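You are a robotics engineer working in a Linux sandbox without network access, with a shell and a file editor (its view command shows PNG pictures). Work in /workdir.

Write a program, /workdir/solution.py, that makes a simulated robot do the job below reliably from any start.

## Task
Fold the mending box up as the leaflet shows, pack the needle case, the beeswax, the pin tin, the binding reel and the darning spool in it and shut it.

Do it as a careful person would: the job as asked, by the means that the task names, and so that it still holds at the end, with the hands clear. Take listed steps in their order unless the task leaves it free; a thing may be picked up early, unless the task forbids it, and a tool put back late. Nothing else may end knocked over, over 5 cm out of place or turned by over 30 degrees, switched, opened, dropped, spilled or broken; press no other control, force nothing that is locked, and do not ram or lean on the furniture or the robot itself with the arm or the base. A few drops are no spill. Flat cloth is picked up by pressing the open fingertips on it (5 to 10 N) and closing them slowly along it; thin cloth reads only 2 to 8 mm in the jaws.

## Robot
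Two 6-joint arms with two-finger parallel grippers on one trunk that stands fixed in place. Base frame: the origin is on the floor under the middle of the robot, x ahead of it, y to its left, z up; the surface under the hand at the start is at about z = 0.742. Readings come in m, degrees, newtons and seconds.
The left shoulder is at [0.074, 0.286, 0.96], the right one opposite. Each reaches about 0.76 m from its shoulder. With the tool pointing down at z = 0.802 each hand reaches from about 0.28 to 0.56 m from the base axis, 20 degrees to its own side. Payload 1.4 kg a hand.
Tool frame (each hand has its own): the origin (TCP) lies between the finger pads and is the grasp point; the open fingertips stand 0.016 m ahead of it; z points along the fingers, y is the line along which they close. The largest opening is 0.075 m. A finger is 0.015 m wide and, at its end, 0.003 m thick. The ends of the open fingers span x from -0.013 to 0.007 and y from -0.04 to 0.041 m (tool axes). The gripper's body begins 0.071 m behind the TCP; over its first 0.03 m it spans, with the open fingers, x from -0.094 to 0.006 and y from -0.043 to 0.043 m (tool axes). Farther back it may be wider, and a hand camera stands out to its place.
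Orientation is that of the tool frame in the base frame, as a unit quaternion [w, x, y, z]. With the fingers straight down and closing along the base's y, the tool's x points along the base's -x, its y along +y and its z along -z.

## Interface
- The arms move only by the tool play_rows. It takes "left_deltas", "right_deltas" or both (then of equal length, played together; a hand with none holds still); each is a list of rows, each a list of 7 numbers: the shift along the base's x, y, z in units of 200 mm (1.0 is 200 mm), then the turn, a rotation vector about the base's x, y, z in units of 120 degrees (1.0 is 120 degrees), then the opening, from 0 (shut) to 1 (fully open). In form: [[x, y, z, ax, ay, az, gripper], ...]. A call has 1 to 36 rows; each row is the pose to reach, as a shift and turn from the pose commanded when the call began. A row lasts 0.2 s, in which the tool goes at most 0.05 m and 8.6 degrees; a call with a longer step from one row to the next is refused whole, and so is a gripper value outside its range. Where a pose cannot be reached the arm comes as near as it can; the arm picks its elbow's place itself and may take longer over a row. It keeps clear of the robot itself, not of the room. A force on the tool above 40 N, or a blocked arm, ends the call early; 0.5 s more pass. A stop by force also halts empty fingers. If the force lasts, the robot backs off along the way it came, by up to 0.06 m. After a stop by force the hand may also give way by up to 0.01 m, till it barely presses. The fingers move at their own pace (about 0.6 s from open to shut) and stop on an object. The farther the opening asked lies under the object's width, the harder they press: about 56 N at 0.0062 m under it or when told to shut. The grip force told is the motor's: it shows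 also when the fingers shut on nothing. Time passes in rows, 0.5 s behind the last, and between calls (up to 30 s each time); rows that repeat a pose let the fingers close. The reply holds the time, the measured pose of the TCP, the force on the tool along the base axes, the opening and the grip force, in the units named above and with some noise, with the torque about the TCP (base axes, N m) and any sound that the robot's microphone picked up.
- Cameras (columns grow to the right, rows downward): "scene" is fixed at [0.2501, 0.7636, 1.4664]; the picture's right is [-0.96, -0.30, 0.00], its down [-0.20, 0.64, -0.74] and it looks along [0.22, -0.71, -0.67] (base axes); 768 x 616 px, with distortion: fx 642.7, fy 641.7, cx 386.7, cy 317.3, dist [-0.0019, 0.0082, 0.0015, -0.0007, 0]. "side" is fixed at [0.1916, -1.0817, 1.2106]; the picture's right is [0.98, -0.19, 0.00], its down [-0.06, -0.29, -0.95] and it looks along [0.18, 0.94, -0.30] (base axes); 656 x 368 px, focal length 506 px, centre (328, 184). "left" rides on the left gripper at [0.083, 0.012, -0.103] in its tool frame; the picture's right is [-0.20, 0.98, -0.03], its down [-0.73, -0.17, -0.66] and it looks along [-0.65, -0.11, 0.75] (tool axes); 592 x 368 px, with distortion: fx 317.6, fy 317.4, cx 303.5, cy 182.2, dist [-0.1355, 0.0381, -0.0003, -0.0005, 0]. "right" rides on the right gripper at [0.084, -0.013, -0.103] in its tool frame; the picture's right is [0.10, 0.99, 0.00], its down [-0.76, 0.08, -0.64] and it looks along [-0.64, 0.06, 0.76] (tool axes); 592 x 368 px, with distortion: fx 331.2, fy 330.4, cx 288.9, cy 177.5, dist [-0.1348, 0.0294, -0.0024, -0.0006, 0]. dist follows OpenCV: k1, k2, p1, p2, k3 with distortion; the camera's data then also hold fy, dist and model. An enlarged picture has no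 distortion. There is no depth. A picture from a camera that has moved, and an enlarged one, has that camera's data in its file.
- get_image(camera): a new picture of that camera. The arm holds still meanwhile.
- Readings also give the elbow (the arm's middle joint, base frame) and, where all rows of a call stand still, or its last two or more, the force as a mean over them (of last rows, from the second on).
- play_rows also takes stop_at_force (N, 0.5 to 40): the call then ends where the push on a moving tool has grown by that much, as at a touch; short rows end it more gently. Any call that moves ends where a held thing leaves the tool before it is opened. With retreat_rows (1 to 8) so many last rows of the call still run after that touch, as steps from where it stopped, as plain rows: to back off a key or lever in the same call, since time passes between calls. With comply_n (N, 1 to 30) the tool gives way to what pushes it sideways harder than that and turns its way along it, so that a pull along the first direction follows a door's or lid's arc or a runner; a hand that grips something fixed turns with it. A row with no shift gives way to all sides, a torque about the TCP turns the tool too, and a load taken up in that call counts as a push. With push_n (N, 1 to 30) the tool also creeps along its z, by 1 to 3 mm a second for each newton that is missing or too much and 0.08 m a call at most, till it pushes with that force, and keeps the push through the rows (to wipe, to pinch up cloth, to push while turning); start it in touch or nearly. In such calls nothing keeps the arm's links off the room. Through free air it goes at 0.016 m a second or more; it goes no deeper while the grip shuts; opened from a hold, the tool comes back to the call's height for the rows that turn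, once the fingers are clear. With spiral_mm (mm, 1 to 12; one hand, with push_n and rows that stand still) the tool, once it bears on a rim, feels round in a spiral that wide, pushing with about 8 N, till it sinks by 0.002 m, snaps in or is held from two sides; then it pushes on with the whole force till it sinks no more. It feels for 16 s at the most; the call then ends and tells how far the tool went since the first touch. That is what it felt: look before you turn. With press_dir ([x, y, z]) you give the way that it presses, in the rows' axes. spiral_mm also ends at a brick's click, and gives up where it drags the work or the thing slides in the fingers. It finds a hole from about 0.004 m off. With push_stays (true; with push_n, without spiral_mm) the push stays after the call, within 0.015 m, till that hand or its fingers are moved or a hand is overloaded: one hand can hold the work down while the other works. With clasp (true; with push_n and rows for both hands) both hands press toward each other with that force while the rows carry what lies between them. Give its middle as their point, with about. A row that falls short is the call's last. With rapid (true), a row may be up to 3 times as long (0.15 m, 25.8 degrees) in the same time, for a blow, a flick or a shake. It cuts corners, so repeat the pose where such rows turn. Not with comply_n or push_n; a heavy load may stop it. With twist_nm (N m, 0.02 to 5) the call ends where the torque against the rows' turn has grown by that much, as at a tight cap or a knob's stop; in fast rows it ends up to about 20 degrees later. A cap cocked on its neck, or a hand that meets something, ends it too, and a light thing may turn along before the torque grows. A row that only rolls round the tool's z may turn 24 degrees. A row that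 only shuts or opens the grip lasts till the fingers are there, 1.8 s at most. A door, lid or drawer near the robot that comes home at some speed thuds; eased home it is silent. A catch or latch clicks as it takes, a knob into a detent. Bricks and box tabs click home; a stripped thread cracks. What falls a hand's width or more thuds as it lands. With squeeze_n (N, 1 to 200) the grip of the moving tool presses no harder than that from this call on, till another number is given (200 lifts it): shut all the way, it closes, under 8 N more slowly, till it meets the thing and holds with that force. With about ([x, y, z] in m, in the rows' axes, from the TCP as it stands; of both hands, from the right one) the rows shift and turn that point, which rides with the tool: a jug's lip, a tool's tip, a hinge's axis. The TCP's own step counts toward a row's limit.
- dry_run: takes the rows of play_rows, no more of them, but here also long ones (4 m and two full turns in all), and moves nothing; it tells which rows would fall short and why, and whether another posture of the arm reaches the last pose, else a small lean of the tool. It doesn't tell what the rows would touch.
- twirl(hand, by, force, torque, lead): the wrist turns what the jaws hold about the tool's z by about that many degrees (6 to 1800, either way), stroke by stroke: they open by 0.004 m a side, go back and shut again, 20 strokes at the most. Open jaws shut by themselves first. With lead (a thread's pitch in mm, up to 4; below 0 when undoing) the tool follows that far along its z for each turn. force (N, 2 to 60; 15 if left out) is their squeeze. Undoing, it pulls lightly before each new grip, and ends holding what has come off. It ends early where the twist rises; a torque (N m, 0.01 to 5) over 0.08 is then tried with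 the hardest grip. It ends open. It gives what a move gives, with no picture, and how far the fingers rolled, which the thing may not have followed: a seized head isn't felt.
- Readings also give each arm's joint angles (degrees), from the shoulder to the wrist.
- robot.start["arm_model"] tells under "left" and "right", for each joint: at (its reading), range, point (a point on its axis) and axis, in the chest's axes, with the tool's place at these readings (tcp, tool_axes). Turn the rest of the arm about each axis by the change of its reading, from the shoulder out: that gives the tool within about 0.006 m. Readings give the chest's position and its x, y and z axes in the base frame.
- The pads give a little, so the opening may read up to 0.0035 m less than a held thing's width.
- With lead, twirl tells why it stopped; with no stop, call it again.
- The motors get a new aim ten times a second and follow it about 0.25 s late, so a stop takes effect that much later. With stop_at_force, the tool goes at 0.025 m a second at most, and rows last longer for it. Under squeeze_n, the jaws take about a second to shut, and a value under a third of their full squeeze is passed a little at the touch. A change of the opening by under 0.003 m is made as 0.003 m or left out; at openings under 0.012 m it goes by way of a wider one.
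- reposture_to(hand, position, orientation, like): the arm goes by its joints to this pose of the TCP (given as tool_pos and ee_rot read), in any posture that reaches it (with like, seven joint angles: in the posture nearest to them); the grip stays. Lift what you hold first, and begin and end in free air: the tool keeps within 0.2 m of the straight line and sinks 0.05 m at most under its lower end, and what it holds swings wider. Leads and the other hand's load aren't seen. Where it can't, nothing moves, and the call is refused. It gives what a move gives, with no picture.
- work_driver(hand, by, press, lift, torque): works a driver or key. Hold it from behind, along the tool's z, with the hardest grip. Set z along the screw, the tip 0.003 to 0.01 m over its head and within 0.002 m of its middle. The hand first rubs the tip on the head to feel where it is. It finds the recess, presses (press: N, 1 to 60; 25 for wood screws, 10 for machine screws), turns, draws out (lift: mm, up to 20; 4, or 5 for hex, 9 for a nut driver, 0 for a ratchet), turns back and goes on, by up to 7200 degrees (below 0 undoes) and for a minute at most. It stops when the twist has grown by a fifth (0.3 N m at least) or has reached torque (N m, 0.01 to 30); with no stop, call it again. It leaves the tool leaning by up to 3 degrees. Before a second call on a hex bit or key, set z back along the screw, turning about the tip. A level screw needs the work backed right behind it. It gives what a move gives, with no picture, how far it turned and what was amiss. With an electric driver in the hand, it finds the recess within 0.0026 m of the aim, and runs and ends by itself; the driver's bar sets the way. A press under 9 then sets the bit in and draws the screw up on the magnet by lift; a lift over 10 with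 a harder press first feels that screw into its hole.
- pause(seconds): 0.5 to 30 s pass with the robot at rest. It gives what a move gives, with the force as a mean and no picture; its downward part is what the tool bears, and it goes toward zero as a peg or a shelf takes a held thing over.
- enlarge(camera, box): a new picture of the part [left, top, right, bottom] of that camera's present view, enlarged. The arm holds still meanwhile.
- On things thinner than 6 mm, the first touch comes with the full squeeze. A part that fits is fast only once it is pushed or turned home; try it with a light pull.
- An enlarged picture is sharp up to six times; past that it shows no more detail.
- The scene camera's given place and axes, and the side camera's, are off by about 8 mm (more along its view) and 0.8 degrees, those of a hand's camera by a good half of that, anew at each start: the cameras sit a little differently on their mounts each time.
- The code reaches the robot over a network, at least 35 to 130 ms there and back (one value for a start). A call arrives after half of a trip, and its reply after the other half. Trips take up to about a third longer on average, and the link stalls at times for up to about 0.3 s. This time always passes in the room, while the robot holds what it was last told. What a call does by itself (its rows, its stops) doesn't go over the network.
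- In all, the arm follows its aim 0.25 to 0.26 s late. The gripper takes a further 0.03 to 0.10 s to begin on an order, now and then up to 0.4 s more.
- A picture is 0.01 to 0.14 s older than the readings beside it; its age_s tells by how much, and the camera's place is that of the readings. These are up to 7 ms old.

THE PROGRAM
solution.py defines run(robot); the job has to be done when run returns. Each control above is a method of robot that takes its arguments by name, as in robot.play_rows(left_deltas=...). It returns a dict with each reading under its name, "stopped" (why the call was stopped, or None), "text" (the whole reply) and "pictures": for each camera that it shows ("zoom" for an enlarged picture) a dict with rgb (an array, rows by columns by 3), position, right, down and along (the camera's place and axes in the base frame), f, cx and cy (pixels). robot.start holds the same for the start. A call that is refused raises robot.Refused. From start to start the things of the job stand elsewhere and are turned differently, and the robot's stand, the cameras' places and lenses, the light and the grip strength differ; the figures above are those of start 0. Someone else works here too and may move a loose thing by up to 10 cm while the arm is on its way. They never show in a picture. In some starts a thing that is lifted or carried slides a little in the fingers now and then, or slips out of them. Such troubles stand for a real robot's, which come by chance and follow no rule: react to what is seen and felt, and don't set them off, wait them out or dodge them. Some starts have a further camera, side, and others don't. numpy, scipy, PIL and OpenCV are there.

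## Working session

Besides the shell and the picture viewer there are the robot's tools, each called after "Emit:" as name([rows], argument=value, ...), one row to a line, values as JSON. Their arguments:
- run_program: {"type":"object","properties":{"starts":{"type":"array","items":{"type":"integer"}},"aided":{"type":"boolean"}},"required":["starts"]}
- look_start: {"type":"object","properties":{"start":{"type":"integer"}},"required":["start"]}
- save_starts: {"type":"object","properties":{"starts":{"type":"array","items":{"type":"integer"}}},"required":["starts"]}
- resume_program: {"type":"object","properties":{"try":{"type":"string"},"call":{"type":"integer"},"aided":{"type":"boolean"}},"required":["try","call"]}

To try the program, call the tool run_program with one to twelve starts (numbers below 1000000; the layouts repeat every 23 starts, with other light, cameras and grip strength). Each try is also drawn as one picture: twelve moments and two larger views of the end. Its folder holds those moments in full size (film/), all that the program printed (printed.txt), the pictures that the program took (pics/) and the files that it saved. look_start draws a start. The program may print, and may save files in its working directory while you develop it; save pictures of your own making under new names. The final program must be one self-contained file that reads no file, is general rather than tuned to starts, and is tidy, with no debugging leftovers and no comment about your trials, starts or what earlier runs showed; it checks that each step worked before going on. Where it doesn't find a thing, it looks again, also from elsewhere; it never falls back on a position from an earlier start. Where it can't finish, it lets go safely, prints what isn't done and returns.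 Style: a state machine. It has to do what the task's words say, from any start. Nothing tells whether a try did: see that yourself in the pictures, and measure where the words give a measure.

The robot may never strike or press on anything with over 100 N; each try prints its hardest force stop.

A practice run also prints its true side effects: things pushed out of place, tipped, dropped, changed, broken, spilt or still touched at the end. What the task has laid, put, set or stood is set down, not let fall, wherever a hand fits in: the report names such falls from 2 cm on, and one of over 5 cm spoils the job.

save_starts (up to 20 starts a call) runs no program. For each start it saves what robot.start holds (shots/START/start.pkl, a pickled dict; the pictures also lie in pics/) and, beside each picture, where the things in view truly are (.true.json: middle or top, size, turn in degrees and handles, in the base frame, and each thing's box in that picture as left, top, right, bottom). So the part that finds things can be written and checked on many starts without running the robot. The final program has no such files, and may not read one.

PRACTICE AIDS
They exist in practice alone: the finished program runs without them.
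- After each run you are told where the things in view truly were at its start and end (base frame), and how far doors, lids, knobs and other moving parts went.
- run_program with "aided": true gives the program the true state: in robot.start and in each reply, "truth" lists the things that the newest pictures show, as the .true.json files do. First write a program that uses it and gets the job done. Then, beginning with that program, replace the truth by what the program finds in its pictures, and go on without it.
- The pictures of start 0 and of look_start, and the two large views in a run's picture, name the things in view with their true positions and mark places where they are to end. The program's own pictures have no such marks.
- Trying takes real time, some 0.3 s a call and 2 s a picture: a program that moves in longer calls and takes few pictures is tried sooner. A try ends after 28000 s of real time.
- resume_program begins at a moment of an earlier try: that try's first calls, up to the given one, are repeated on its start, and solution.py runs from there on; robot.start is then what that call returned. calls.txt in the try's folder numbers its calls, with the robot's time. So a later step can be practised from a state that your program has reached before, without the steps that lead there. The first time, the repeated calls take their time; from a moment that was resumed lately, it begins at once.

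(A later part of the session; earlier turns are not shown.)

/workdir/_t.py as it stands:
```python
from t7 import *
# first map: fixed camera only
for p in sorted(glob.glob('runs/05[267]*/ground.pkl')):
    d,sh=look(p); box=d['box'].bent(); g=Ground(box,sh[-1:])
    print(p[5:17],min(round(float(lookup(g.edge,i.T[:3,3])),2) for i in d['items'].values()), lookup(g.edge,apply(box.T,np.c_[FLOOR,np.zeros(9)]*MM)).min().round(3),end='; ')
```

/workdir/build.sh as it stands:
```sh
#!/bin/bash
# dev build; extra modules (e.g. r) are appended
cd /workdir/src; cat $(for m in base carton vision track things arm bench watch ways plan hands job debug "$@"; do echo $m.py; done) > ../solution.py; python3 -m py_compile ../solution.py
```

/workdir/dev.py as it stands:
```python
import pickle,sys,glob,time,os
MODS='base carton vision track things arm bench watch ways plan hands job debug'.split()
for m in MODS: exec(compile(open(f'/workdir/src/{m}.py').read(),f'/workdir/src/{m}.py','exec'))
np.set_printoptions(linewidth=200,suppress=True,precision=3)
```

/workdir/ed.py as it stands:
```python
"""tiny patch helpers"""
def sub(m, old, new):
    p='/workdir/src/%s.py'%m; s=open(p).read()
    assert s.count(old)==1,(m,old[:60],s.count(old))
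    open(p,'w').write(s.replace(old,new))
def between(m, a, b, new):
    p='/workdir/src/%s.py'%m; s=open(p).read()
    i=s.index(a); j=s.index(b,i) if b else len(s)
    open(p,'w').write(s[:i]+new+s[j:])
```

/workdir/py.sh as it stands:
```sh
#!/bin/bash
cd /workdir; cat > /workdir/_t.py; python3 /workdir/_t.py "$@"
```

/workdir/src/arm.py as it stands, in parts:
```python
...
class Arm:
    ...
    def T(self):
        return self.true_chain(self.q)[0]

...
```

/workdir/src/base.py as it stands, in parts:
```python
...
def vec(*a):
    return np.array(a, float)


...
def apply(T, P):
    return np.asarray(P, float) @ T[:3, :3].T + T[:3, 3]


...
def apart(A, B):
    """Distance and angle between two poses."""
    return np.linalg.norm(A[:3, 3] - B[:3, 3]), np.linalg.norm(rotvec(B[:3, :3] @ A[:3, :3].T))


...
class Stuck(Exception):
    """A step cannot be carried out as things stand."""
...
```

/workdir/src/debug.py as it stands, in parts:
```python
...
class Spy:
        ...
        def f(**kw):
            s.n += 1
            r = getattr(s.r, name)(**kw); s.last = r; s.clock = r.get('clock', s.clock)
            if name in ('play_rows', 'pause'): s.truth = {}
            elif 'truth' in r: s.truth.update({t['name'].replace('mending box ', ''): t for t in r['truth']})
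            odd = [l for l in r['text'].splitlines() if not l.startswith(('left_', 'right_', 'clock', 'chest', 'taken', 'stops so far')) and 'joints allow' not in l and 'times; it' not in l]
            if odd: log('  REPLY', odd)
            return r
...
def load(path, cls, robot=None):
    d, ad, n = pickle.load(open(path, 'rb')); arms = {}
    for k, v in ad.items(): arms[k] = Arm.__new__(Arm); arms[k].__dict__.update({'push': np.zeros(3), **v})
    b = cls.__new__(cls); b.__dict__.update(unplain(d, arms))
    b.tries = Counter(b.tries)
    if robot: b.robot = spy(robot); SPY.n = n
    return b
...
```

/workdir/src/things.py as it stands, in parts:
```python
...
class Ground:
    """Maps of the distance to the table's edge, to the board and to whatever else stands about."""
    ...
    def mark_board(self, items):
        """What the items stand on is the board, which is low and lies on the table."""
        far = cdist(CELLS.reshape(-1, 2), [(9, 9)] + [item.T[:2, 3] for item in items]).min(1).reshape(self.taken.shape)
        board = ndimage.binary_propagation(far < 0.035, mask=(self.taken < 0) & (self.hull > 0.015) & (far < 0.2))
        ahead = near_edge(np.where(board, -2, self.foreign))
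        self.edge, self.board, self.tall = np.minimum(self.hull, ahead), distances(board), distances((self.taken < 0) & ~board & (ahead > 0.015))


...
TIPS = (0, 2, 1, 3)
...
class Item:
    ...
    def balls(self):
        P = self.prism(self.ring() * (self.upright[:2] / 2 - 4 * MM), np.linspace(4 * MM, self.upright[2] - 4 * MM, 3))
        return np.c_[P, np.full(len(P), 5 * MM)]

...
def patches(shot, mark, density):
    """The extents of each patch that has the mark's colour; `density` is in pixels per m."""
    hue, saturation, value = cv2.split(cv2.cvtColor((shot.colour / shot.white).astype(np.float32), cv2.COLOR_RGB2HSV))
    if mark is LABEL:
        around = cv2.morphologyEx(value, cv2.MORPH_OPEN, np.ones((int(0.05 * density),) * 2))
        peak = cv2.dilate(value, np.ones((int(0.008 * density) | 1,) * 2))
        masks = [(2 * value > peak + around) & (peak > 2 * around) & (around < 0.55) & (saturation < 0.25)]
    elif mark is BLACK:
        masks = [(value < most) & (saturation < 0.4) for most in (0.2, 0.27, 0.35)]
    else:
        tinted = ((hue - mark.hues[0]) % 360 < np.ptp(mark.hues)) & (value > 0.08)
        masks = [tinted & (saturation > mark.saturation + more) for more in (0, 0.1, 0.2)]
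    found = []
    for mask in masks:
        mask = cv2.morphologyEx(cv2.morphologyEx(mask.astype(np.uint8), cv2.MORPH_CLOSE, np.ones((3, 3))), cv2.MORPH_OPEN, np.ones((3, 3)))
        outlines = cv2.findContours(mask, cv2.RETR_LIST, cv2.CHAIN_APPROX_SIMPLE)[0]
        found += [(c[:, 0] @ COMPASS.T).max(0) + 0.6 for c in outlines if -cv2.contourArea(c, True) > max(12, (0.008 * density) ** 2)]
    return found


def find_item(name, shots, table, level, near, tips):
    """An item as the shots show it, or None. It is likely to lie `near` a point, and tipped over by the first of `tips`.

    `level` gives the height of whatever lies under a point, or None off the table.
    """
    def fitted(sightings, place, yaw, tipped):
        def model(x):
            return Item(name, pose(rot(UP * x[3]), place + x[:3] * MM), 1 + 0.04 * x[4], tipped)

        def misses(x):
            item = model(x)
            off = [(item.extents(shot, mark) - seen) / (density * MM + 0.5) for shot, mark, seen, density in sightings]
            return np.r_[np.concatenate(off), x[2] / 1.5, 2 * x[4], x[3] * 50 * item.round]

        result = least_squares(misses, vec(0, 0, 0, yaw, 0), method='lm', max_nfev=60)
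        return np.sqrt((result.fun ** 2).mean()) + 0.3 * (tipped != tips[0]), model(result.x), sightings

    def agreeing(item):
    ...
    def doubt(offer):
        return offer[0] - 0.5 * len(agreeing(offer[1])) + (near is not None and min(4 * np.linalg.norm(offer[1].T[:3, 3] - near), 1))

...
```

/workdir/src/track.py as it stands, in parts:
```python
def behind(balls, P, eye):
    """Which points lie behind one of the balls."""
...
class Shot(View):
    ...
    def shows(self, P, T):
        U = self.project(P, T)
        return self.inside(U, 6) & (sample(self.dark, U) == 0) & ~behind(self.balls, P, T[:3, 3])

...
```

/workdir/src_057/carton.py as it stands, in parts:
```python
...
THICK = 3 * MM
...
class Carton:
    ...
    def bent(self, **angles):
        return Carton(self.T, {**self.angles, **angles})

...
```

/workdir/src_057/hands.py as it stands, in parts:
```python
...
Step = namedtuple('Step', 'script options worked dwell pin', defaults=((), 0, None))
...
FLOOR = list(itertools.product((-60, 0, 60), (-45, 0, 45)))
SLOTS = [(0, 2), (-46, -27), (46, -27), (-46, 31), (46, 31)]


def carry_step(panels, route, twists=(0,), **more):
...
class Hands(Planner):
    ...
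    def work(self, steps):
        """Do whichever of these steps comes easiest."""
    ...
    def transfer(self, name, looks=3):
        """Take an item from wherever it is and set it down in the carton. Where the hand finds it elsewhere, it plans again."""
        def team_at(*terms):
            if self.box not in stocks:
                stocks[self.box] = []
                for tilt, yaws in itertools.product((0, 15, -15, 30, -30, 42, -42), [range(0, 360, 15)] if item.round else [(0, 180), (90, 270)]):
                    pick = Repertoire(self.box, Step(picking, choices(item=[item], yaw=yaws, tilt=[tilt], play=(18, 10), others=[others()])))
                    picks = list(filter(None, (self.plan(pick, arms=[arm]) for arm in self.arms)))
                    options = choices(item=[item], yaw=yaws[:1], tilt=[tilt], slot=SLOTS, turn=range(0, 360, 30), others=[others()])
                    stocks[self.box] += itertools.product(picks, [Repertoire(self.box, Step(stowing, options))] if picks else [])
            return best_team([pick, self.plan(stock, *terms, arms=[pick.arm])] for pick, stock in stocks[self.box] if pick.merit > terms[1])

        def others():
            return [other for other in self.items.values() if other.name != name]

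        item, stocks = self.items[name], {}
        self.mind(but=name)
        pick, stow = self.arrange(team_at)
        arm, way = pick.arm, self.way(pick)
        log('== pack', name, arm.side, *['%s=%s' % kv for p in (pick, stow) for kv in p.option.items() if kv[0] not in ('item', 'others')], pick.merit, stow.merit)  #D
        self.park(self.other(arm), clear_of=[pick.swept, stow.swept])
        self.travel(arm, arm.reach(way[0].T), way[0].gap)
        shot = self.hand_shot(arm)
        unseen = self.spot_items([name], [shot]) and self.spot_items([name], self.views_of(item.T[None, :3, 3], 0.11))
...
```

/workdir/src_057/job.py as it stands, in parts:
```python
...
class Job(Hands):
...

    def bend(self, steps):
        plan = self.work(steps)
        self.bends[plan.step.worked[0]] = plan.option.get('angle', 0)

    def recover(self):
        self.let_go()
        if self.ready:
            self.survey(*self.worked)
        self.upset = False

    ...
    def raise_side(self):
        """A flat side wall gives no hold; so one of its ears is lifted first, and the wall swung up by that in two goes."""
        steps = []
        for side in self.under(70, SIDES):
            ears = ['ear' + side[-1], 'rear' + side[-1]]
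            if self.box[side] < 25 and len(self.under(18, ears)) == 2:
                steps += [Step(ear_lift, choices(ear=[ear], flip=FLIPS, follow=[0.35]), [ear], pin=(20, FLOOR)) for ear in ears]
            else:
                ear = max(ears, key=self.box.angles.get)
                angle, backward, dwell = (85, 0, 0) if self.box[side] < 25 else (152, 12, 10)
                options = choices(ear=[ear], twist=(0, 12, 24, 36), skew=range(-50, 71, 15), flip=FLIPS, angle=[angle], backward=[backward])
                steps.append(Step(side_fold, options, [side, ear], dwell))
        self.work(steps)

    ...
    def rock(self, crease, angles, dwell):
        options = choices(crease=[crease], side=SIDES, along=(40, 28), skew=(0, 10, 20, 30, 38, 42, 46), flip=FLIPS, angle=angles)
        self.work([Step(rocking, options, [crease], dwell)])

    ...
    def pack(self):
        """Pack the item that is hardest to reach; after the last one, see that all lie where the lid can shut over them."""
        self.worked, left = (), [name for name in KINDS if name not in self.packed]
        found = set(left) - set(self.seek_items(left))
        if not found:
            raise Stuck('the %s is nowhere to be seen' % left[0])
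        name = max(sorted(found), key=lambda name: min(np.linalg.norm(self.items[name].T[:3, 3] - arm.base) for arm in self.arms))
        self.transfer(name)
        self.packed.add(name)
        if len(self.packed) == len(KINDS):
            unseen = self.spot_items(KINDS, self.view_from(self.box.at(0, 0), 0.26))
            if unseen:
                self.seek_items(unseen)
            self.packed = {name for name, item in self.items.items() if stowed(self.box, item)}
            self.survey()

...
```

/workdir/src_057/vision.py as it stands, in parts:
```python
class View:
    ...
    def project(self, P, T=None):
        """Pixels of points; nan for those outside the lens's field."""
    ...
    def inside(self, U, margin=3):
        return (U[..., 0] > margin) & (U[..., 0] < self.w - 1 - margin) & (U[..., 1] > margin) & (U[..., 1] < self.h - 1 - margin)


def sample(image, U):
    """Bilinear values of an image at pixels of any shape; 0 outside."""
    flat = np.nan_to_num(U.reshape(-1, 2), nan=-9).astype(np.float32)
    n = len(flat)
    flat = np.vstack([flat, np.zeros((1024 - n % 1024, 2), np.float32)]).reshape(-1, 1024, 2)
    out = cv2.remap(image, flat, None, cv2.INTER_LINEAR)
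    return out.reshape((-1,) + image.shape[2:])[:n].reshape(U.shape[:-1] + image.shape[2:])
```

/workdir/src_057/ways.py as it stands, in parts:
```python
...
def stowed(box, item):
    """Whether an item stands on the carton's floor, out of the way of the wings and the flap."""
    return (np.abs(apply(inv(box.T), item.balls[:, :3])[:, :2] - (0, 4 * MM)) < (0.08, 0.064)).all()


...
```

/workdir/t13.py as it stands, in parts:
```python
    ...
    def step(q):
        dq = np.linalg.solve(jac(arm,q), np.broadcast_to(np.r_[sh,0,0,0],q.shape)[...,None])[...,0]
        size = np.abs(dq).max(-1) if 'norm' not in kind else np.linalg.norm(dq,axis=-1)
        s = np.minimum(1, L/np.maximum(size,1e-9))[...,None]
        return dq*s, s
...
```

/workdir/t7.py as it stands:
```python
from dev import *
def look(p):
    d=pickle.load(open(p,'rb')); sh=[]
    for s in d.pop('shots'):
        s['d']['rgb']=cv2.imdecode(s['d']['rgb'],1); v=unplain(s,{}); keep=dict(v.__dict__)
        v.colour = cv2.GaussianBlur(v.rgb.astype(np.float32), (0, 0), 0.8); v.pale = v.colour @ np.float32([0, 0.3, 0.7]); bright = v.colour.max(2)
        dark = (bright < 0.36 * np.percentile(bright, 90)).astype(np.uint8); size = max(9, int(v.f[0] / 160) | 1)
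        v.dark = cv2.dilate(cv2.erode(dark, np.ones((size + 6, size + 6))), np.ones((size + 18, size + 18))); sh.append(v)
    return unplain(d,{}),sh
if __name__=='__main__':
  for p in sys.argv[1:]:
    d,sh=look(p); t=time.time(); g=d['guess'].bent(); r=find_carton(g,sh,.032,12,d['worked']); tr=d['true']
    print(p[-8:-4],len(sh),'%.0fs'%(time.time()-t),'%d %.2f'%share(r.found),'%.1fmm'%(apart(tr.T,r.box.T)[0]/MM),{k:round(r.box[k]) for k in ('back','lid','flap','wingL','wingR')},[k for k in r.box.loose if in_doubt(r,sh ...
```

```bash
cd /workdir && python3 - <<'EOF'
from ed import *
between('job','''    def bend(self, steps):''','''    def recover''','''    def bend(self, steps):
        before, plan = self.box, self.work(steps)
        crease = plan.step.worked[0]
        self.bends[crease] = plan.option.get('angle', 0)
        if self.box[crease] < min(before[crease] + 5, 60):
            raise Stuck('the crease %s has not bent' % crease)
''')
sub('job','''[side, ear], dwell))
        self.work(steps)''','''[side, ear], dwell))
        self.bend(steps)''')
sub('job','self.work([Step(rocking','self.bend([Step(rocking')
sub('job','''        self.transfer(name)
''','''        try:
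            self.transfer(name)
        except Cramped:
            if not stowed(self.box, self.items[name]):
                raise
''')
sub('hands','''SLOTS = [(0, 2), (-46, -27), (46, -27), (-46, 31), (46, 31)]
''','''SLOTS = [(0, 2), (-46, -27), (46, -27), (-46, 31), (46, 31)]
SPARE_SLOTS = [(0, -27), (0, 31), (-46, 2), (46, 2)]
''')
sub('hands','slot=SLOTS,','slot=slots,')
sub('hands','item, stocks = self.items[name], {}','item, stocks, slots = self.items[name], {}, SLOTS + SPARE_SLOTS * (self.setbacks > 1)')
EOF
./build.sh; ./py.sh <<'EOF'
from t7 import *
b=load('runs/057_start246/'+sorted(f for f in os.listdir('runs/057_start246') if f.startswith('ck_stuck'))[-1],Job); b.ground.hull=b.ground.edge
print({k:v.T[:3,3] for k,v in b.items.items()})
for p in sorted(glob.glob('runs/057_start246/item_*.pkl'))[-22:]:
    d,sh=look(p); t=time.time(); name='binding reel'
    it=find_item(name,sh,b.table,b.level,b.items[name].T[:3,3],[0,*TIPS])
    tr=d['true']
    print(p[-8:-4],len(sh),'%.1fs'%(time.time()-t),it and (it.T[:3,3],it.note), tr and (tr['name'],apply(b.off,tr['centre'])))
EOF
```

```text
{'needle case': array([0.356, 0.449, 0.735]), 'beeswax': array([0.311, 0.479, 0.735]), 'pin tin': array([0.349, 0.395, 0.735]), 'binding reel': array([0.264, 0.003, 0.742]), 'darning spool': array([0.314, 0.075, 0.741])}
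1062 1 0.0s None ('binding reel', array([0.34 , 0.003, 0.751]))
1064 2 3.5s (array([0.341, 0.001, 0.741]), '1/1.0 t2') ('binding reel', array([0.34 , 0.003, 0.751]))
1069 2 2.2s (array([0.341, 0.001, 0.741]), '1/1.0 t2') ('binding reel', array([0.34 , 0.003, 0.751]))
1071 1 3.2s None ('binding reel', array([0.34 , 0.003, 0.751]))
1073 1 0.6s None ('binding reel', array([0.34 , 0.003, 0.751]))
1076 1 5.9s (array([0.5  , 0.142, 0.732]), '1/0.6 t1') ('binding reel', array([0.34 , 0.003, 0.751]))
1078 1 3.6s None ('binding reel', array([0.34 , 0.003, 0.751]))
1083 2 2.5s (array([0.341, 0.001, 0.741]), '1/1.0 t2') ('binding reel', array([0.34 , 0.003, 0.751]))
1085 1 3.1s None ('binding reel', array([0.34 , 0.003, 0.751]))
1087 1 0.8s None ('binding reel', array([0.34 , 0.003, 0.751]))
1090 1 6.8s None ('binding reel', array([0.34 , 0.003, 0.751]))
1092 1 3.9s (array([0.295, 0.202, 0.732]), '1/0.7 t1') ('binding reel', array([0.34 , 0.003, 0.751]))
1097 2 2.4s (array([0.341, 0.001, 0.741]), '1/1.0 t2') ('binding reel', array([0.34 , 0.003, 0.751]))
1099 1 1.9s None ('binding reel', array([0.34 , 0.003, 0.751]))
1101 1 0.9s None ('binding reel', array([0.34 , 0.003, 0.751]))
1104 1 3.9s (array([0.33 , 0.027, 0.741]), '1/0.8 t1') ('binding reel', array([0.34 , 0.003, 0.751]))
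1106 1 2.4s None ('binding reel', array([0.34 , 0.003, 0.751]))
1111 2 2.0s (array([0.341, 0.001, 0.741]), '1/1.0 t2') ('binding reel', array([0.34 , 0.003, 0.751]))
1113 1 0.9s None ('binding reel', array([0.34 , 0.003, 0.751]))
1115 1 0.2s None ('binding reel', array([0.34 , 0.003, 0.751]))
1118 1 5.9s None ('binding reel', array([0.34 , 0.003, 0.751]))
1120 1 4.4s None ('binding reel', array([0.34 , 0.003, 0.751]))
```

```bash
cd /workdir && ./py.sh <<'EOF'
from t7 import *
b=load('runs/057_start246/'+sorted(f for f in os.listdir('runs/057_start246') if f.startswith('ck_stuck'))[-1],Job); b.ground.hull=b.ground.edge
ims=[]
for n in (1076,1092,1104,1071,1078,1090,1064):
    d,sh=look('runs/057_start246/item_%04d.pkl'%n); name='binding reel'
    it=find_item(name,sh,b.table,b.level,b.items[name].T[:3,3],[0,*TIPS])
    for s in sh:
        im=s.rgb[...,::-1].copy()
        if it:
            for u in s.project(it.balls[:,:3]): cv2.circle(im,tuple(np.int32(np.nan_to_num(u))),1,(0,0,255),-1)
        u=s.project(apply(b.off,d['true']['centre'])[None])[0]; cv2.circle(im,tuple(np.int32(np.nan_to_num(u))),3,(0,255,0),-1)
        ims.append(cv2.resize(im,(444,276)))
cv2.imwrite('/tmp/m.png',np.vstack([np.hstack(ims[:4]),np.hstack(ims[4:8])]))
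EOF
```

```text
(no output)
```

View /tmp/m.png

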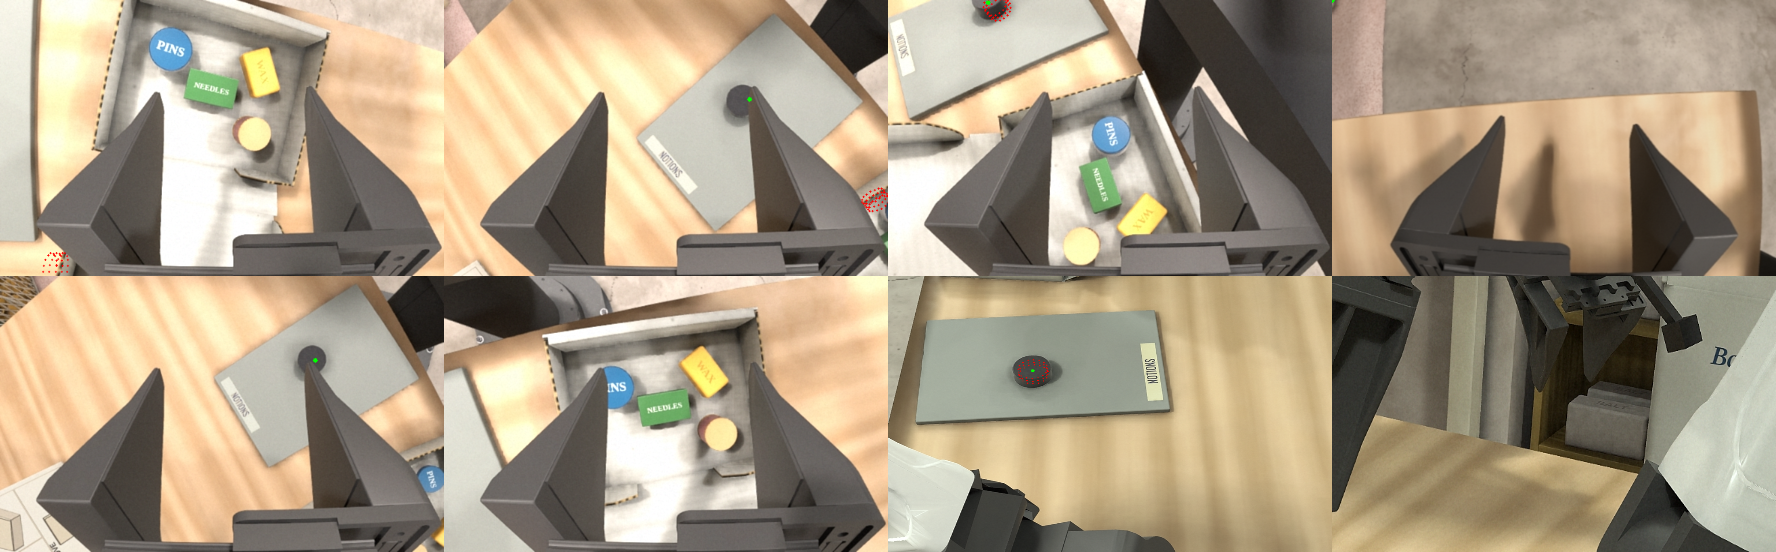

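```bash
cd /workdir && grep -n "def shows" -A10 src/*.py && python3 - <<'EOF'
from ed import *
sub('things','''        return np.sqrt((result.fun ** 2).mean()) + 0.3 * (tipped != tips[0]), model(result.x), sightings
''','''        item, misfit = model(result.x), np.sqrt((result.fun ** 2).mean())
        if tipped != tips[0]:
            misfit += 0.3 + 5 * min(1 - shot.shows(item.balls[:, :3], shot.T).mean() for shot, *_ in sightings)
        return misfit, item, sightings
''')
EOF
./py.sh <<'EOF'
from t7 import *
b=load('runs/057_start246/'+sorted(f for f in os.listdir('runs/057_start246') if f.startswith('ck_stuck'))[-1],Job); b.ground.hull=b.ground.edge
for p in sorted(glob.glob('runs/057_start246/item_*.pkl')):
    d,sh=look(p); t=time.time(); name='binding reel'
    it=find_item(name,sh,b.table,b.level,b.items[name].T[:3,3],[0,*TIPS])
    tr=d['true']
    if it: print(p[-8:-4],len(sh),'%.1fs'%(time.time()-t),it and (it.T[:3,3],it.note), tr and (tr['name'],apply(b.off,tr['centre'])))
# false finds: every single shot of ground.pkl, all items, all faces
bad=0;tot=0
for p in sorted(glob.glob('runs/057*/ground.pkl')):
    d,sh=look(p); b.box=d['box'].bent(); b.table=b.box.T[2,3]-THICK/2; b.ground=Ground(b.box,sh); b.ground.mark_board(d['items'].values())
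    for s in sh[-4:]:
        for name,tr in d['items'].items():
            it=find_item(name,[s],b.table,b.level,tr.T[:3,3],[0,*TIPS]); tot+=1
            if it and (it.tipped or apart(it.T,tr.T)[0]>0.012): print(p[5:17],sh.index(s),name,it.note,round(apart(it.T,tr.T)[0]*1000))
print(tot)
EOF
```

```text
src/track.py:27:    def shows(self, P, T):
src/track.py-28-        U = self.project(P, T)
src/track.py-29-        return self.inside(U, 6) & (sample(self.dark, U) == 0) & ~behind(self.balls, P, T[:3, 3])
src/track.py-30-
src/track.py-31-    def card_colour(self, blank):
src/track.py-32-        P = apply(blank.T, np.vstack([np.mgrid[-80:81:10, -150:281:10, 1:2].reshape(3, -1).T * MM, EDGE_AT - 6 * MM * EDGE_OUT]))
src/track.py-33-        return np.percentile(sample(self.colour, self.project(P[self.shows(P, self.T)])), 60, axis=0)
src/track.py-34-
src/track.py-35-    def edges(self, box, T, masked=True):
src/track.py-36-        """The edges in sight: panel numbers, flat points, pixels, outward normals, and whether it must get darker outward."""
src/track.py-37-        eye, R = T[:3, 3], box.stack[EDGE_OF, :3, :3]
1042 1 3.2s (array([ 0.422, -0.385,  0.732]), '1/0.6 t0') ('binding reel', array([0.34 , 0.003, 0.751]))
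1083 2 2.4s (array([ 0.187, -0.006,  0.732]), '1/1.3 t0') ('binding reel', array([0.34 , 0.003, 0.751]))
1104 1 3.9s (array([0.335, 0.009, 0.739]), '1/1.1 t0') ('binding reel', array([0.34 , 0.003, 0.751]))
057_start232 23 darning spool 1/0.6 t0 322
057_start234 25 darning spool 1/0.9 t3 109
057_start235 22 beeswax 1/0.6 t0 723
057_start235 22 darning spool 1/0.2 t0 275
057_start235 23 binding reel 1/0.7 t0 207
057_start239 21 beeswax 1/0.4 t0 322
057_start246 23 darning spool 1/1.0 t0 104
057_start250 22 darning spool 1/0.6 t0 165
240
```

```bash
cd /workdir && python3 - <<'EOF'
from ed import *
sub('track','''    def shows(self, P, T):
        U = self.project(P, T)
        return self.inside(U, 6) & (sample(self.dark, U) == 0) & ~behind(self.balls, P, T[:3, 3])
''','''    def covers(self, P, T):
        return self.inside(self.project(P, T), 6) & ~behind(self.balls, P, T[:3, 3])

    def shows(self, P, T):
        return self.covers(P, T) & (sample(self.dark, self.project(P, T)) == 0)
''')
sub('things','shot.shows(item.balls','shot.covers(item.balls')
sub('hands','shot.shows(item.balls','shot.covers(item.balls')
EOF
./py.sh <<'EOF'
from t7 import *
b=load('runs/057_start246/'+sorted(f for f in os.listdir('runs/057_start246') if f.startswith('ck_stuck'))[-1],Job); b.ground.hull=b.ground.edge
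ims=[]
def draw(s,it,txt):
    im=s.rgb[...,::-1].copy()
    u=s.project(it.balls[:,:3]).mean(0); cv2.circle(im,tuple(np.int32(u)),40,(0,0,255),2); cv2.putText(im,txt,(5,25),0,0.8,(0,255,0),2)
    ims.append(cv2.resize(im,(444,276)))
for p in sorted(glob.glob('runs/057_start246/item_*.pkl')):
    d,sh=look(p); t=time.time(); name='binding reel'
    it=find_item(name,sh,b.table,b.level,b.items[name].T[:3,3],[0,*TIPS])
    tr=d['true']
    if it: 
        e=np.linalg.norm(it.T[:2,3]-(0.34,0.003)); print(p[-8:-4],it.note,round(e*1000),end='; ')
        if e>0.012: draw(sh[0],it,name)
for p in sorted(glob.glob('runs/057*/ground.pkl')):
    d,sh=look(p); b.box=d['box'].bent(); b.table=b.box.T[2,3]-THICK/2; b.ground=Ground(b.box,sh); b.ground.mark_board(d['items'].values())
    for s in sh[-4:]:
        for name,tr in d['items'].items():
            it=find_item(name,[s],b.table,b.level,tr.T[:3,3],[0,*TIPS])
            if it and (it.tipped or apart(it.T,tr.T)[0]>0.012): print(p[5:17],sh.index(s),name,it.note,round(apart(it.T,tr.T)[0]*1000)); draw(s,it,name+it.note)
while len(ims)%4: ims.append(ims[0]*0)
cv2.imwrite('/tmp/m.png',np.vstack([np.hstack(ims[i:i+4]) for i in range(0,len(ims),4)]))
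EOF
```

```text
0980 1/0.7 t2 2; 0982 1/1.1 t2 7; 1013 1/0.7 t2 2; 1030 1/0.7 t2 2; 1042 1/0.6 t0 396; 1064 1/1.0 t2 2; 1069 1/1.0 t2 2; 1083 1/1.0 t2 2; 1097 1/1.0 t2 2; 1104 1/1.1 t0 8; 1111 1/1.0 t2 2; 057_start232 23 darning spool 1/0.6 t0 322
057_start234 25 darning spool 1/0.9 t3 109
057_start234 25 binding reel 1/0.8 t3 202
057_start235 22 beeswax 1/0.6 t0 723
057_start235 22 darning spool 1/0.2 t0 275
057_start235 23 binding reel 1/0.7 t0 207
057_start239 21 beeswax 1/0.4 t0 322
057_start246 23 darning spool 1/1.0 t0 104
057_start250 22 darning spool 1/0.6 t0 165
```

View /tmp/m.png

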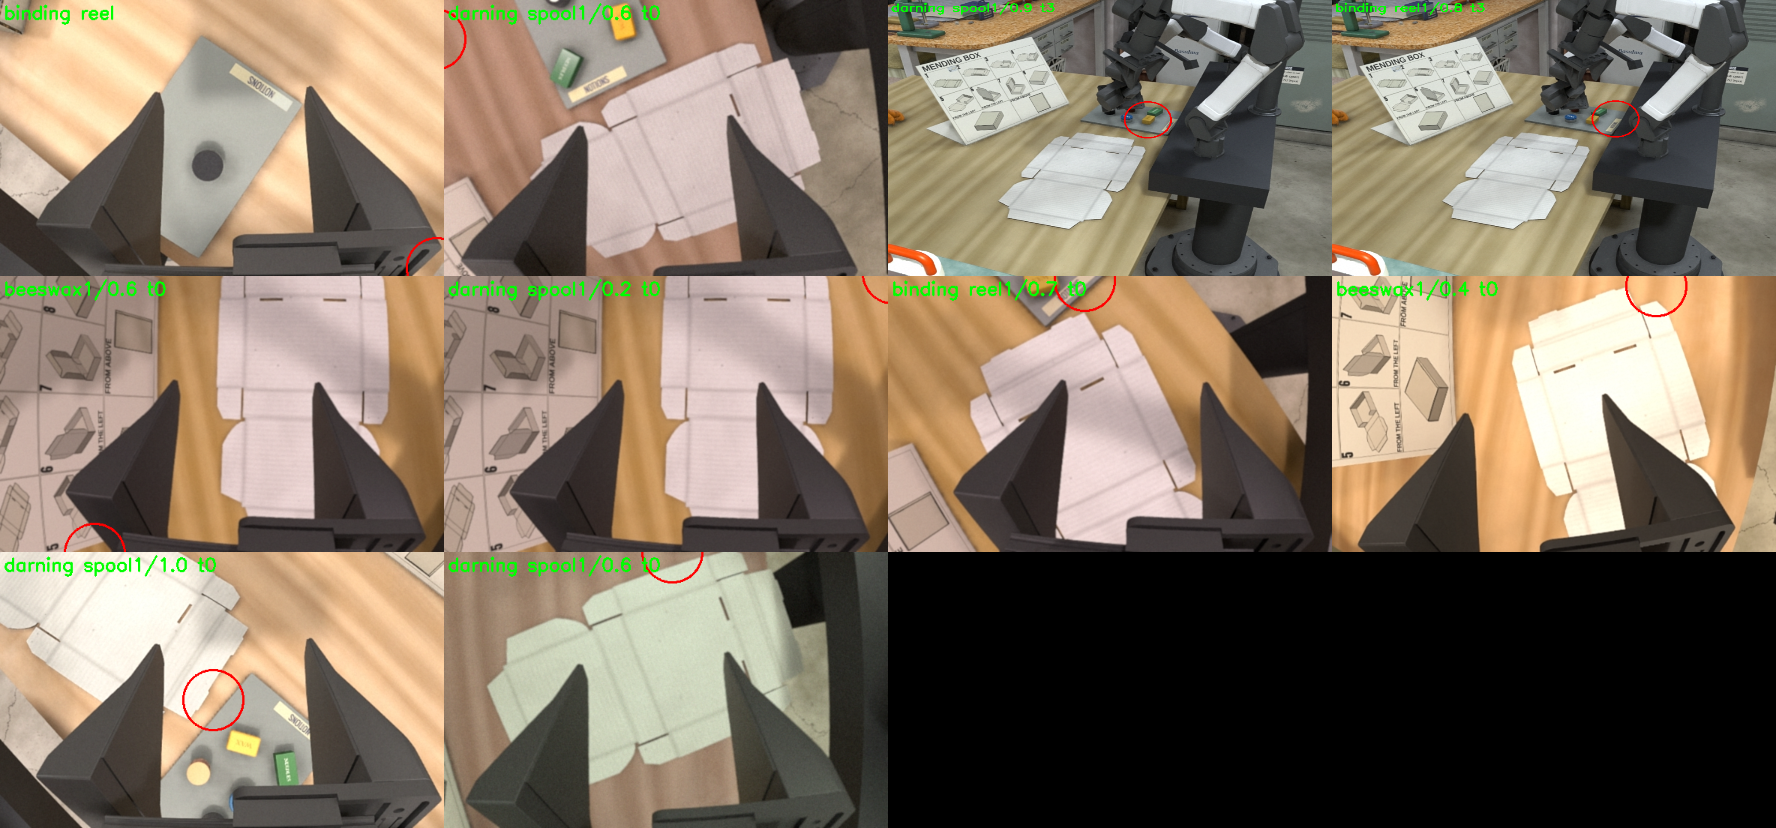

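```bash
cd /workdir && python3 - <<'EOF'
from ed import *
sub('things','''        if tipped != tips[0]:
''','''        if tipped != tips[0] or strayed(item) > 0.03:
''')
sub('things','''(near is not None and min(4 * np.linalg.norm(offer[1].T[:3, 3] - near), 1))''','''min(3 * strayed(offer[1]), 0.6)''')
sub('things','''    def fitted(sightings, place''','''    def strayed(item):
        return 0 if near is None else np.linalg.norm(item.T[:3, 3] - near)

    def fitted(sightings, place''')
sub('things','''    `level` gives''','''    Otherwise it has to be wholly in view. `level` gives''')
sub('things','(0.2, 0.27, 0.35)','(0.15, 0.2, 0.26, 0.33, 0.42)')
EOF
cat > t17.py <<'EOF'
from t7 import *
b=load('runs/057_start246/'+sorted(f for f in os.listdir('runs/057_start246') if f.startswith('ck_stuck'))[-1],Job); b.ground.hull=b.ground.edge
for p in sorted(glob.glob('runs/057_start246/item_*.pkl')):
    d,sh=look(p); t=time.time(); name='binding reel'
    it=find_item(name,sh,b.table,b.level,b.items[name].T[:3,3],[0,*TIPS])
    it2=find_item(name,sh,b.table,b.level,vec(.34,.003,.741),[2])
    print(p[-8:-4],*[i and (i.note,round(1000*np.linalg.norm(i.T[:2,3]-(0.34,0.003)))) for i in (it,it2)],end='; ')
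n=m=0
for p in sorted(glob.glob('runs/05[67]*/ground.pkl')):
    d,sh=look(p); b.box=d['box'].bent(); b.table=b.box.T[2,3]-THICK/2; b.ground=Ground(b.box,sh); b.ground.mark_board(d['items'].values())
    for name,tr in d['items'].items():
        it=find_item(name,sh,b.table,b.level,np.mean([i.T[:3,3] for i in d['items'].values()],0),[0])
        if not it or apart(it.T,tr.T)[0]>0.006: print('ALL',p,name,it and it.note)
        for s in sh[-4:]:
            it=find_item(name,[s],b.table,b.level,tr.T[:3,3]+(0.05,0.05,0),[0,*TIPS])
            if s.covers(tr.balls[:,:3],s.T).all(): n+=1; m+=bool(it)
            if it and (it.tipped or apart(it.T,tr.T)[0]>0.012): print(p[5:17],sh.index(s),name,it.note,round(apart(it.T,tr.T)[0]*1000))
print(m,n)
EOF
python3 t17.py
```

```text
Still running in the background as job /tmp/bash_jobs.1000/b72490f9218b (pid 13871).
```

```bash
cat /tmp/bash_jobs.1000/b72490f9218b/stdout /tmp/bash_jobs.1000/b72490f9218b/stderr; ps aux | grep t17 | head -3; nproc; free -g | head -2
```

```text
agent    14033  0.0  0.0   4320  2628 ?        S    19:51   0:00 grep t17
2
               total        used        free      shared  buff/cache   available
Mem:               3           0           3           0           0           3
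```

```bash
cd /workdir && cat src/arm.py
```

```text
# ---------------------------------------------------------------------------------------------
# The arms
# ---------------------------------------------------------------------------------------------

OPEN = 0.075
TIP = vec(0, 0, 0.016)
JOINTS = [0, 1, 3, 4, 5, 6]
LINKS, FINGERS, PADS = 16, 50, 36  # how many balls cover the arm's links, the fingers, and their front halves
FRICTION = vec(0.13, 0.22, 0.22, 0.15, 0.15, 0.18) * DEG
STIFFNESS = vec(80, 80, 80, 10, 10, 10)
MOST_LEAN = vec(10, 10, 10, 19, 22, 22) * DEG  # a joint that is sent much farther than it can go counts as blocked
GIVE = 0.45 * MM  # how far the fingertips yield to each newton without the readings showing it
# What calibration finds: joint zeros, mount tilt, mount shift, camera turn, camera shift, wrist give.
ERROR_USUAL = np.r_[vec(0, 0.9, 0, 0, 0, 0, 0, -0.9) * DEG, np.zeros(9), 0.5 * DEG]
ERROR_SPREAD = np.r_[vec(1.2, 1.2, 0.8, 3.5, 2.5, 3, 0.3, 0.4) * DEG, [0.01] * 3, [0.4 * DEG] * 3, [0.005] * 3, 0.15 * DEG]
LEVERS = np.array([(0, 0, 0.29, 0.24, 0, 0), (0.44, 0, 0, 0, -0.19, 0.03), np.zeros(6)])  # of the joints on a tool straight ahead


def tip_at(R, tip):
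    """Tool pose with the point between the fingertips at `tip`."""
    return pose(R, np.asarray(tip, float) - R @ TIP)


def slanted(out, angle):
    """Direction at this angle from the vertical toward `out`."""
    return out * np.sin(angle)[..., None] + UP * np.cos(angle)[..., None]


class Arm:
    """One arm: its joints, the errors of its readings, and what it was last told. Takes arrays of postures."""

    def __init__(self, side, start):
        model, chest = start['arm_model'][side], np.array(start['chest position'])
        at, p = np.array(model['at'])[JOINTS] * DEG, np.array(model['point'])[JOINTS] + chest
        self.side, self.mirror = side, -np.sign(model['axis'][0][2])
        self.low, self.high = (np.array(model['range'])[JOINTS] + (1.5, -1.5)).T * DEG
        self.low[[2, 4]], self.high[4] = (27 * DEG, 12 * DEG), 168 * DEG
        self.base, out = vec(*p[0, :2], p[1, 2]), level_axes(-self.mirror * at[0])[0]
        self.lengths = np.linalg.norm([p[1] - self.base, p[2] - p[1], p[3] - p[2], np.cross(p[4] - p[3], model['axis'][JOINTS[4]])], axis=1)
        self.crank = at[1] + at[2] - math.atan2((p[3] - p[2]) @ out, (p[3] - p[2])[2])
        self.hand = np.zeros(3)
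        self.hand = apply(inv(self.chain(at)[0]), model['tcp'] + chest)
        self.errors = ERROR_USUAL.copy()
        self.read(start)
        self.mount = inv(self.reading) @ View(start['pictures'][side]).T
        self.shape = self.hand_shape()
        self.gap = min(self.width, OPEN)
        self.restart()

    def read(self, reply):
        if self.side + '_tool_pos' in reply:
            w, x, y, z = reply[self.side + '_ee_rot']
            self.reading = pose(Rot.from_quat([x, y, z, w]).as_matrix(), reply[self.side + '_tool_pos'])
            self.q = self.inverse(self.reading)
            self.force = np.array(reply.get(self.side + '_mean force', reply[self.side + '_contact_force']))
            self.width = reply[self.side + '_grip_width']

    def restart(self):
        """Take the present reading as what was last commanded."""
        self.command, self.goal = self.reading.copy(), self.q.copy()
        self.slip, self.bias, self.push = np.zeros(6), np.zeros(3), np.zeros(3)

    def chain(self, q):
        """Tool pose, and a point and the axis of each joint, of the ideal arm."""
        q, m = np.moveaxis(q, -1, 0), self.mirror
        out, across = level_axes(-m * q[0])
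        pitch = q[1] + q[2] + q[3]
        ahead, over = slanted(out, pitch), slanted(out, pitch - math.pi / 2)
        links = [0 * out, out, slanted(out, q[1]), slanted(out, q[1] + q[2] - self.crank), ahead, 0 * out]
        points = self.base + np.cumsum(np.stack(links, -2) * np.r_[0, self.lengths, 0][:, None], -2)
        z = ahead * np.sin(q[4])[..., None] - m * across * np.cos(q[4])[..., None]
        x = m * np.cross(z, over) * np.sin(q[5])[..., None] - over * np.cos(q[5])[..., None]
        T = np.zeros(z.shape[:-1] + (4, 4)) + np.eye(4)
        T[..., :3, :3] = np.stack([x, np.cross(z, x), z], -1)
        T[..., :3, 3] = points[..., 5, :] + T[..., :3, :3] @ self.hand
        return T, points, np.stack([0 * out - m * UP, across, across, across, m * over, -m * z], -2)

    def inverse(self, T):
        """The ideal arm's joints for a tool pose; the elbow comes out straight where it is too far."""
        x, z, m = T[..., :3, 0], T[..., :3, 2], self.mirror
        wrist = T[..., :3, 3] - T[..., :3, :3] @ self.hand - self.base
        yaw = np.arctan2(wrist[..., 1], wrist[..., 0])
        out, across = level_axes(yaw)
        pitch = np.arctan2((z * out).sum(-1), z[..., 2]) % (2 * math.pi)
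        over = slanted(out, pitch - math.pi / 2)
        shoulder, upper, fore, last = self.lengths
        r, h = (wrist * out).sum(-1) - shoulder - last * np.sin(pitch), wrist[..., 2] - last * np.cos(pitch)
        elbow = np.arccos(np.clip((r * r + h * h - upper ** 2 - fore ** 2) / (2 * upper * fore), -1, 1))
        rise = np.arctan2(r, h) - np.arctan2(fore * np.sin(elbow), upper + fore * np.cos(elbow))
        return np.stack([-m * yaw, rise, elbow + self.crank, pitch - rise - elbow - self.crank, np.arccos(np.clip(-m * (z * across).sum(-1), -1, 1)),
                         np.arctan2(m * (x * np.cross(z, over)).sum(-1), -(x * over).sum(-1))], -1)

    def faults(self, q, errors=None):
        """By how much the real joints differ from their readings, and the real mount from the ideal one."""
        e = self.errors if errors is None else errors
        pitch, load = q[..., 1:4].sum(-1), np.zeros(q.shape)
        load[..., 3], load[..., 4] = 1.3 * np.sin(pitch), -0.55 * np.cos(q[..., 4]) * np.cos(pitch)
        return e[:6] + e[17] * load + 0.08 * DEG * np.tanh(load / 0.05), shifted(turn_about(self.base - 0.04 * UP, vec(e[6], e[7], 0), 1), e[8:11])

    def amends(self, q, errors=None):
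        """The shift by which the arm makes up for its joints' zero errors, and the part of it that is left as the elbow straightens."""
        shift = LEVERS @ (self.errors if errors is None else errors)[:6] * (1, self.mirror, 1)
        rise, elbow = q[..., 1], q[..., 2] - self.crank
        needed = level_axes(-self.mirror * q[..., 0])[0] @ shift * (np.sin(rise) / self.lengths[2] + np.sin(rise + elbow) / self.lengths[1])
        part = np.clip(0.15 * np.sin(elbow - 0.075 * np.sign(needed)) / (np.abs(needed) + 1e-9), 0, 1)
        return shift * part[..., None], part

    def true_chain(self, q, errors=None):
        """The chain of the real arm, at joint readings q."""
        off, M = self.faults(q, errors)
        T, points, axes = self.chain(q + off)
        shift = self.amends(q + off, errors)[0]
        return M @ shifted(T, shift), apply(M, points + shift[..., None, :] * vec(0, 0, 0.5, 1, 1, 1)[:, None]), axes @ M[:3, :3].T

    def reach(self, T):
        """The joint readings at which the real tool has this pose."""
        T = inv(self.faults(self.q)[1]) @ T
        q = self.inverse(T)
        for _ in range(3):
            q = self.inverse(shifted(T, -self.amends(q)[0]))
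        return q - self.faults(q - self.faults(q)[0])[0]

    def spare(self, q):
        """How far the joints are from their limits."""
        return np.minimum(q - self.low, self.high - q).min(-1)

    def camera(self, q, errors=None):
        e = self.errors if errors is None else errors
        return self.true_chain(q, e)[0] @ self.mount @ pose(rot(e[11:14]), e[14:17])

    @property
    def T(self):
        return self.true_chain(self.q)[0]

    @property
    def aim(self):
        return self.true_chain(self.goal)[0]

    @property
    def tip(self):
        return apply(self.T, TIP)

    def lean(self, q, push):
        """How far each joint must be sent beyond q for the fingertips to push with this force."""
        T, points, axes = self.chain(q)
        tip = T[..., :3, :3] @ TIP + T[..., :3, 3]
        return (np.cross(axes, tip[..., None, :] - points) * push[..., None, :]).sum(-1) / STIFFNESS

    def hand_shape(self):
        """Balls that cover the shut hand: x, y, z and radius in the tool frame, and which way each goes as it opens."""
        balls = []
        for back, radius, across in ((2, 2, (4, 0, -5)), (8, 2.5, (4, -3, -10)), (16, 3, (3, -6, -15)), (25, 4, (2, -9, -20)),
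                                     (36, 6, (0, -13, -26)), (49, 9, (-3, -18, -33)), (63, 12, (-6, -25, -44)),
                                     (79, 14, (-8, -32, -56, -80))):
            balls += [(x, m * radius, 16 - back, radius, m) for x in across for m in (1, -1)]
        balls += [(x, y, -82, 13, 0) for x in (-6, -31, -57, -82) for y in (-31, 0, 31)]
        balls += [(-44, 0, z, 31, 0) for z in (-112, -140, -168)] + [(-80, 0, -103, 14, 0)]
        lens = self.mount[:3, 3] / MM - 12 * self.mount[:3, 2]
        balls += [(*(lens + t * (vec(-16, 0, -122) - lens)), 18 if t == 0 else 8, 0) for t in np.arange(0, 1, 0.17)]
        return np.array(balls) * (MM, MM, MM, MM, 0.5)

    def hand_balls(self, T, gap):
        local = self.shape[:, :3] + np.multiply.outer(gap, self.shape[:, 4:] * (0, 1, 0))
        P = local @ np.swapaxes(T[..., :3, :3], -1, -2) + T[..., None, :3, 3]
        return np.concatenate([P, 0 * P[..., :1] + self.shape[:, 3:4]], -1)

    def link_balls(self, q):
        _, p, axes = self.true_chain(q)
        p, axes = np.moveaxis(p, -2, 0), np.moveaxis(axes, -2, 0)
        bulge = 0.05 * np.cross(p[3] - p[2], axes[2]) / self.lengths[2]
        links = [(p[j] + t * (p[j + 1] - p[j]), 0.048) for j in (1, 2) for t in np.linspace(0, 1, 6)]
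        links += [(p[2] + t * (p[3] - p[2]) + (1 - t) * bulge, 0.04) for t in (0.25, 0.5)]
        links += [(p[4] + 0.06 * self.mirror * axes[4], 0.038), ((p[3] + p[4]) / 2 + 0.02 * self.mirror * axes[4], 0.04)]
        return np.stack([np.concatenate([P, 0 * P[..., :1] + radius], -1) for P, radius in links], -2)

    def balls(self, q, gap):
        """Balls that cover the whole arm in the base frame, the upper arm's first."""
        return np.concatenate([self.link_balls(q), self.hand_balls(self.true_chain(q)[0], gap)], -2)


class Rig:
    """Moves one or both arms along paths of joint readings."""

    def __init__(self, robot):
        self.robot = robot
        self.left, self.right = self.arms = [Arm(side, robot.start) for side in ('left', 'right')]
        self.clicks = 0
        self.source = None  # while an item is held: the arm, and the way by which it was picked up

    def other(self, arm):
        return self.right if arm is self.left else self.left

    def take(self, reply):
        for arm in self.arms:
            arm.read(reply)
        self.clicks += sum(line.count('click') for line in reply['text'].splitlines() if 'heard' in line)
        return reply

    def play(self, tracks, speed=0.15, spin=35, **options):
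        """tracks: for each arm equally many (joint readings, opening, push); speed in m/s, spin in degrees/s."""
        keys = {arm: np.array([np.r_[key] for key in [(arm.goal, arm.gap, arm.push)] + track]) for arm, track in tracks.items()}
        spans = []
        for arm, K in keys.items():
            P = [arm.chain(k[:6])[0] for k in K]
            halfway = [arm.chain(k[:6])[0] for k in (K[1:] + K[:-1]) / 2]
            steps = 2.1 * np.array([np.maximum(apart(a, m), apart(m, b)) for a, m, b in zip(P, halfway, P[1:])])
            change = np.abs(np.diff(K, axis=0))
            spans += [steps[:, 0] / speed, steps[:, 1] / DEG / spin, change[:, :6].max(1) / DEG / 45,
                      change[:, 6] / min(0.1, 2 * speed), change[:, 7:].max(1) / 12]
        clock = np.r_[0, np.cumsum(np.max(spans, 0) + 1e-6)]
        times = np.linspace(0, clock[-1], int(clock[-1] / 0.2) + 2)[1:]
        for part in np.array_split(times, (len(times) + 33) // 34):
            self.send({arm: np.array([np.interp(part, clock, k) for k in K.T]).T for arm, K in keys.items()}, options)

    def send(self, steps, options):
        """Play the steps. Card that parts from a finger ends a call, which is no reason not to go on."""
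        for _ in range(5):
            sent = {arm: self.rows(arm, S) for arm, S in steps.items()}
            reply = self.take(self.robot.play_rows(**{arm.side + '_deltas': [row for row, _ in rows] for arm, rows in sent.items()}, **options))
            short = dict(re.findall(r'(left|right) hand out of reach\D*(\d+)', reply['text']))
            if short and not reply['stopped']:
                last = min(map(int, short.values())) - 1
                for arm, S in steps.items():
                    arm.command, arm.goal, arm.gap, arm.push = sent[arm][last][1], S[last, :6], S[last, 6], S[last, 7:]
                    if arm.side in short:
                        arm.restart()
                raise Stuck('the %s hand fell short' % min(short))
            if not reply['stopped']:
                return
            parted = re.search(r'row (\d+).*held thing', reply['stopped'])
            if self.source or not parted:
                break
            for arm in self.arms:
                S = steps.get(arm, np.r_[arm.goal, arm.gap, arm.push][None])
                arm.command, steps[arm] = arm.reading.copy(), np.vstack([S[int(parted[1]):], S[-1], S[-1]])
            count = max(map(len, steps.values()))
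            steps = {arm: np.resize(S, (count, S.shape[1])) for arm, S in steps.items()}
        for arm in self.arms:
            arm.restart()
        raise Stuck('the move was cut short: %s' % reply['stopped'])

    @staticmethod
    def rows(arm, steps):
        """Rows for play_rows and their poses, leading each joint by the angle that friction and the push hold it back."""
        rows, first = [], arm.command
        for step in steps:
            arm.slip = np.clip(arm.slip + (step[:6] - arm.goal) / (0.2 * DEG), -1, 1)
            arm.goal, arm.gap, arm.push = step[:6], step[6], step[7:]
            lean = arm.lean(arm.goal, arm.push)
            T = shifted(arm.chain(arm.goal + arm.slip * FRICTION + lean / max(1, np.abs(lean / MOST_LEAN).max()))[0], arm.bias)
            far, turn = apart(arm.command, T)
            arm.command = T = blend(arm.command, T, 1 / max(1, far / 0.049, turn / DEG / 8.5))
            row = np.r_[(T[:3, 3] - first[:3, 3]) / 0.2, rotvec(T[:3, :3] @ first[:3, :3].T) / DEG / 120, np.clip(arm.gap / OPEN, 0, 1)]
            rows.append((row.tolist(), T))
        return rows

    def trace(self, paths):
        """Joint tracks for straight moves through (tool pose, opening, push) stations."""
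        paths = {arm: [(arm.aim, arm.gap, arm.push)] + list(path) for arm, path in paths.items()}
        tracks = {arm: [(arm.goal,)] for arm in paths}
        for i in range(1, len(next(iter(paths.values())))):
            far, turn = np.max([apart(path[i - 1][0], path[i][0]) for path in paths.values()], 0)
            count = int(max(far / 0.012, turn / DEG / 5)) + 1
            for arm, path in paths.items():
                (A, a, f), (B, b, g) = path[i - 1], path[i]
                for t in np.arange(1, count + 1) / count:
                    q = arm.reach(blend(A, B, t))
                    if arm.spare(q) < 0:
                        raise Stuck('the %s hand cannot reach' % arm.side)
                    tracks[arm].append((q, a + t * (b - a), f + t * (g - f)))
        return {arm: track[1:] for arm, track in tracks.items()}

    def follow(self, paths, speed=0.1, **options):
        self.play(self.trace(paths), speed, **options)

    def move(self, arm, *poses, gap=None, push=np.zeros(3), speed=0.1, **options):
        self.follow({arm: [(T, arm.gap if gap is None else gap, push) for T in poses or [arm.aim]]}, speed, **options)

    def settle(self, *arms, within=0.7 * MM, free=None):
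        """Nudge the hands until they stand where they were sent. `free` gives the directions in which a hand in touch can move."""
        axes = {arm: np.array((free or {}).get(arm, np.eye(3))) for arm in arms}
        for gain in (0.8, 0.7, 0.6, 0.6):
            off = {arm: axes[arm] @ (apply(arm.aim, TIP) - arm.tip) @ axes[arm] for arm in arms}
            off = {arm: d for arm, d in off.items() if np.linalg.norm(d) > within}
            if not off:
                return
            for arm, d in off.items():
                arm.bias = np.clip(arm.bias + gain * d, -0.015, 0.015)
            self.play({arm: [(arm.goal, arm.gap, arm.push)] for arm in off})
```

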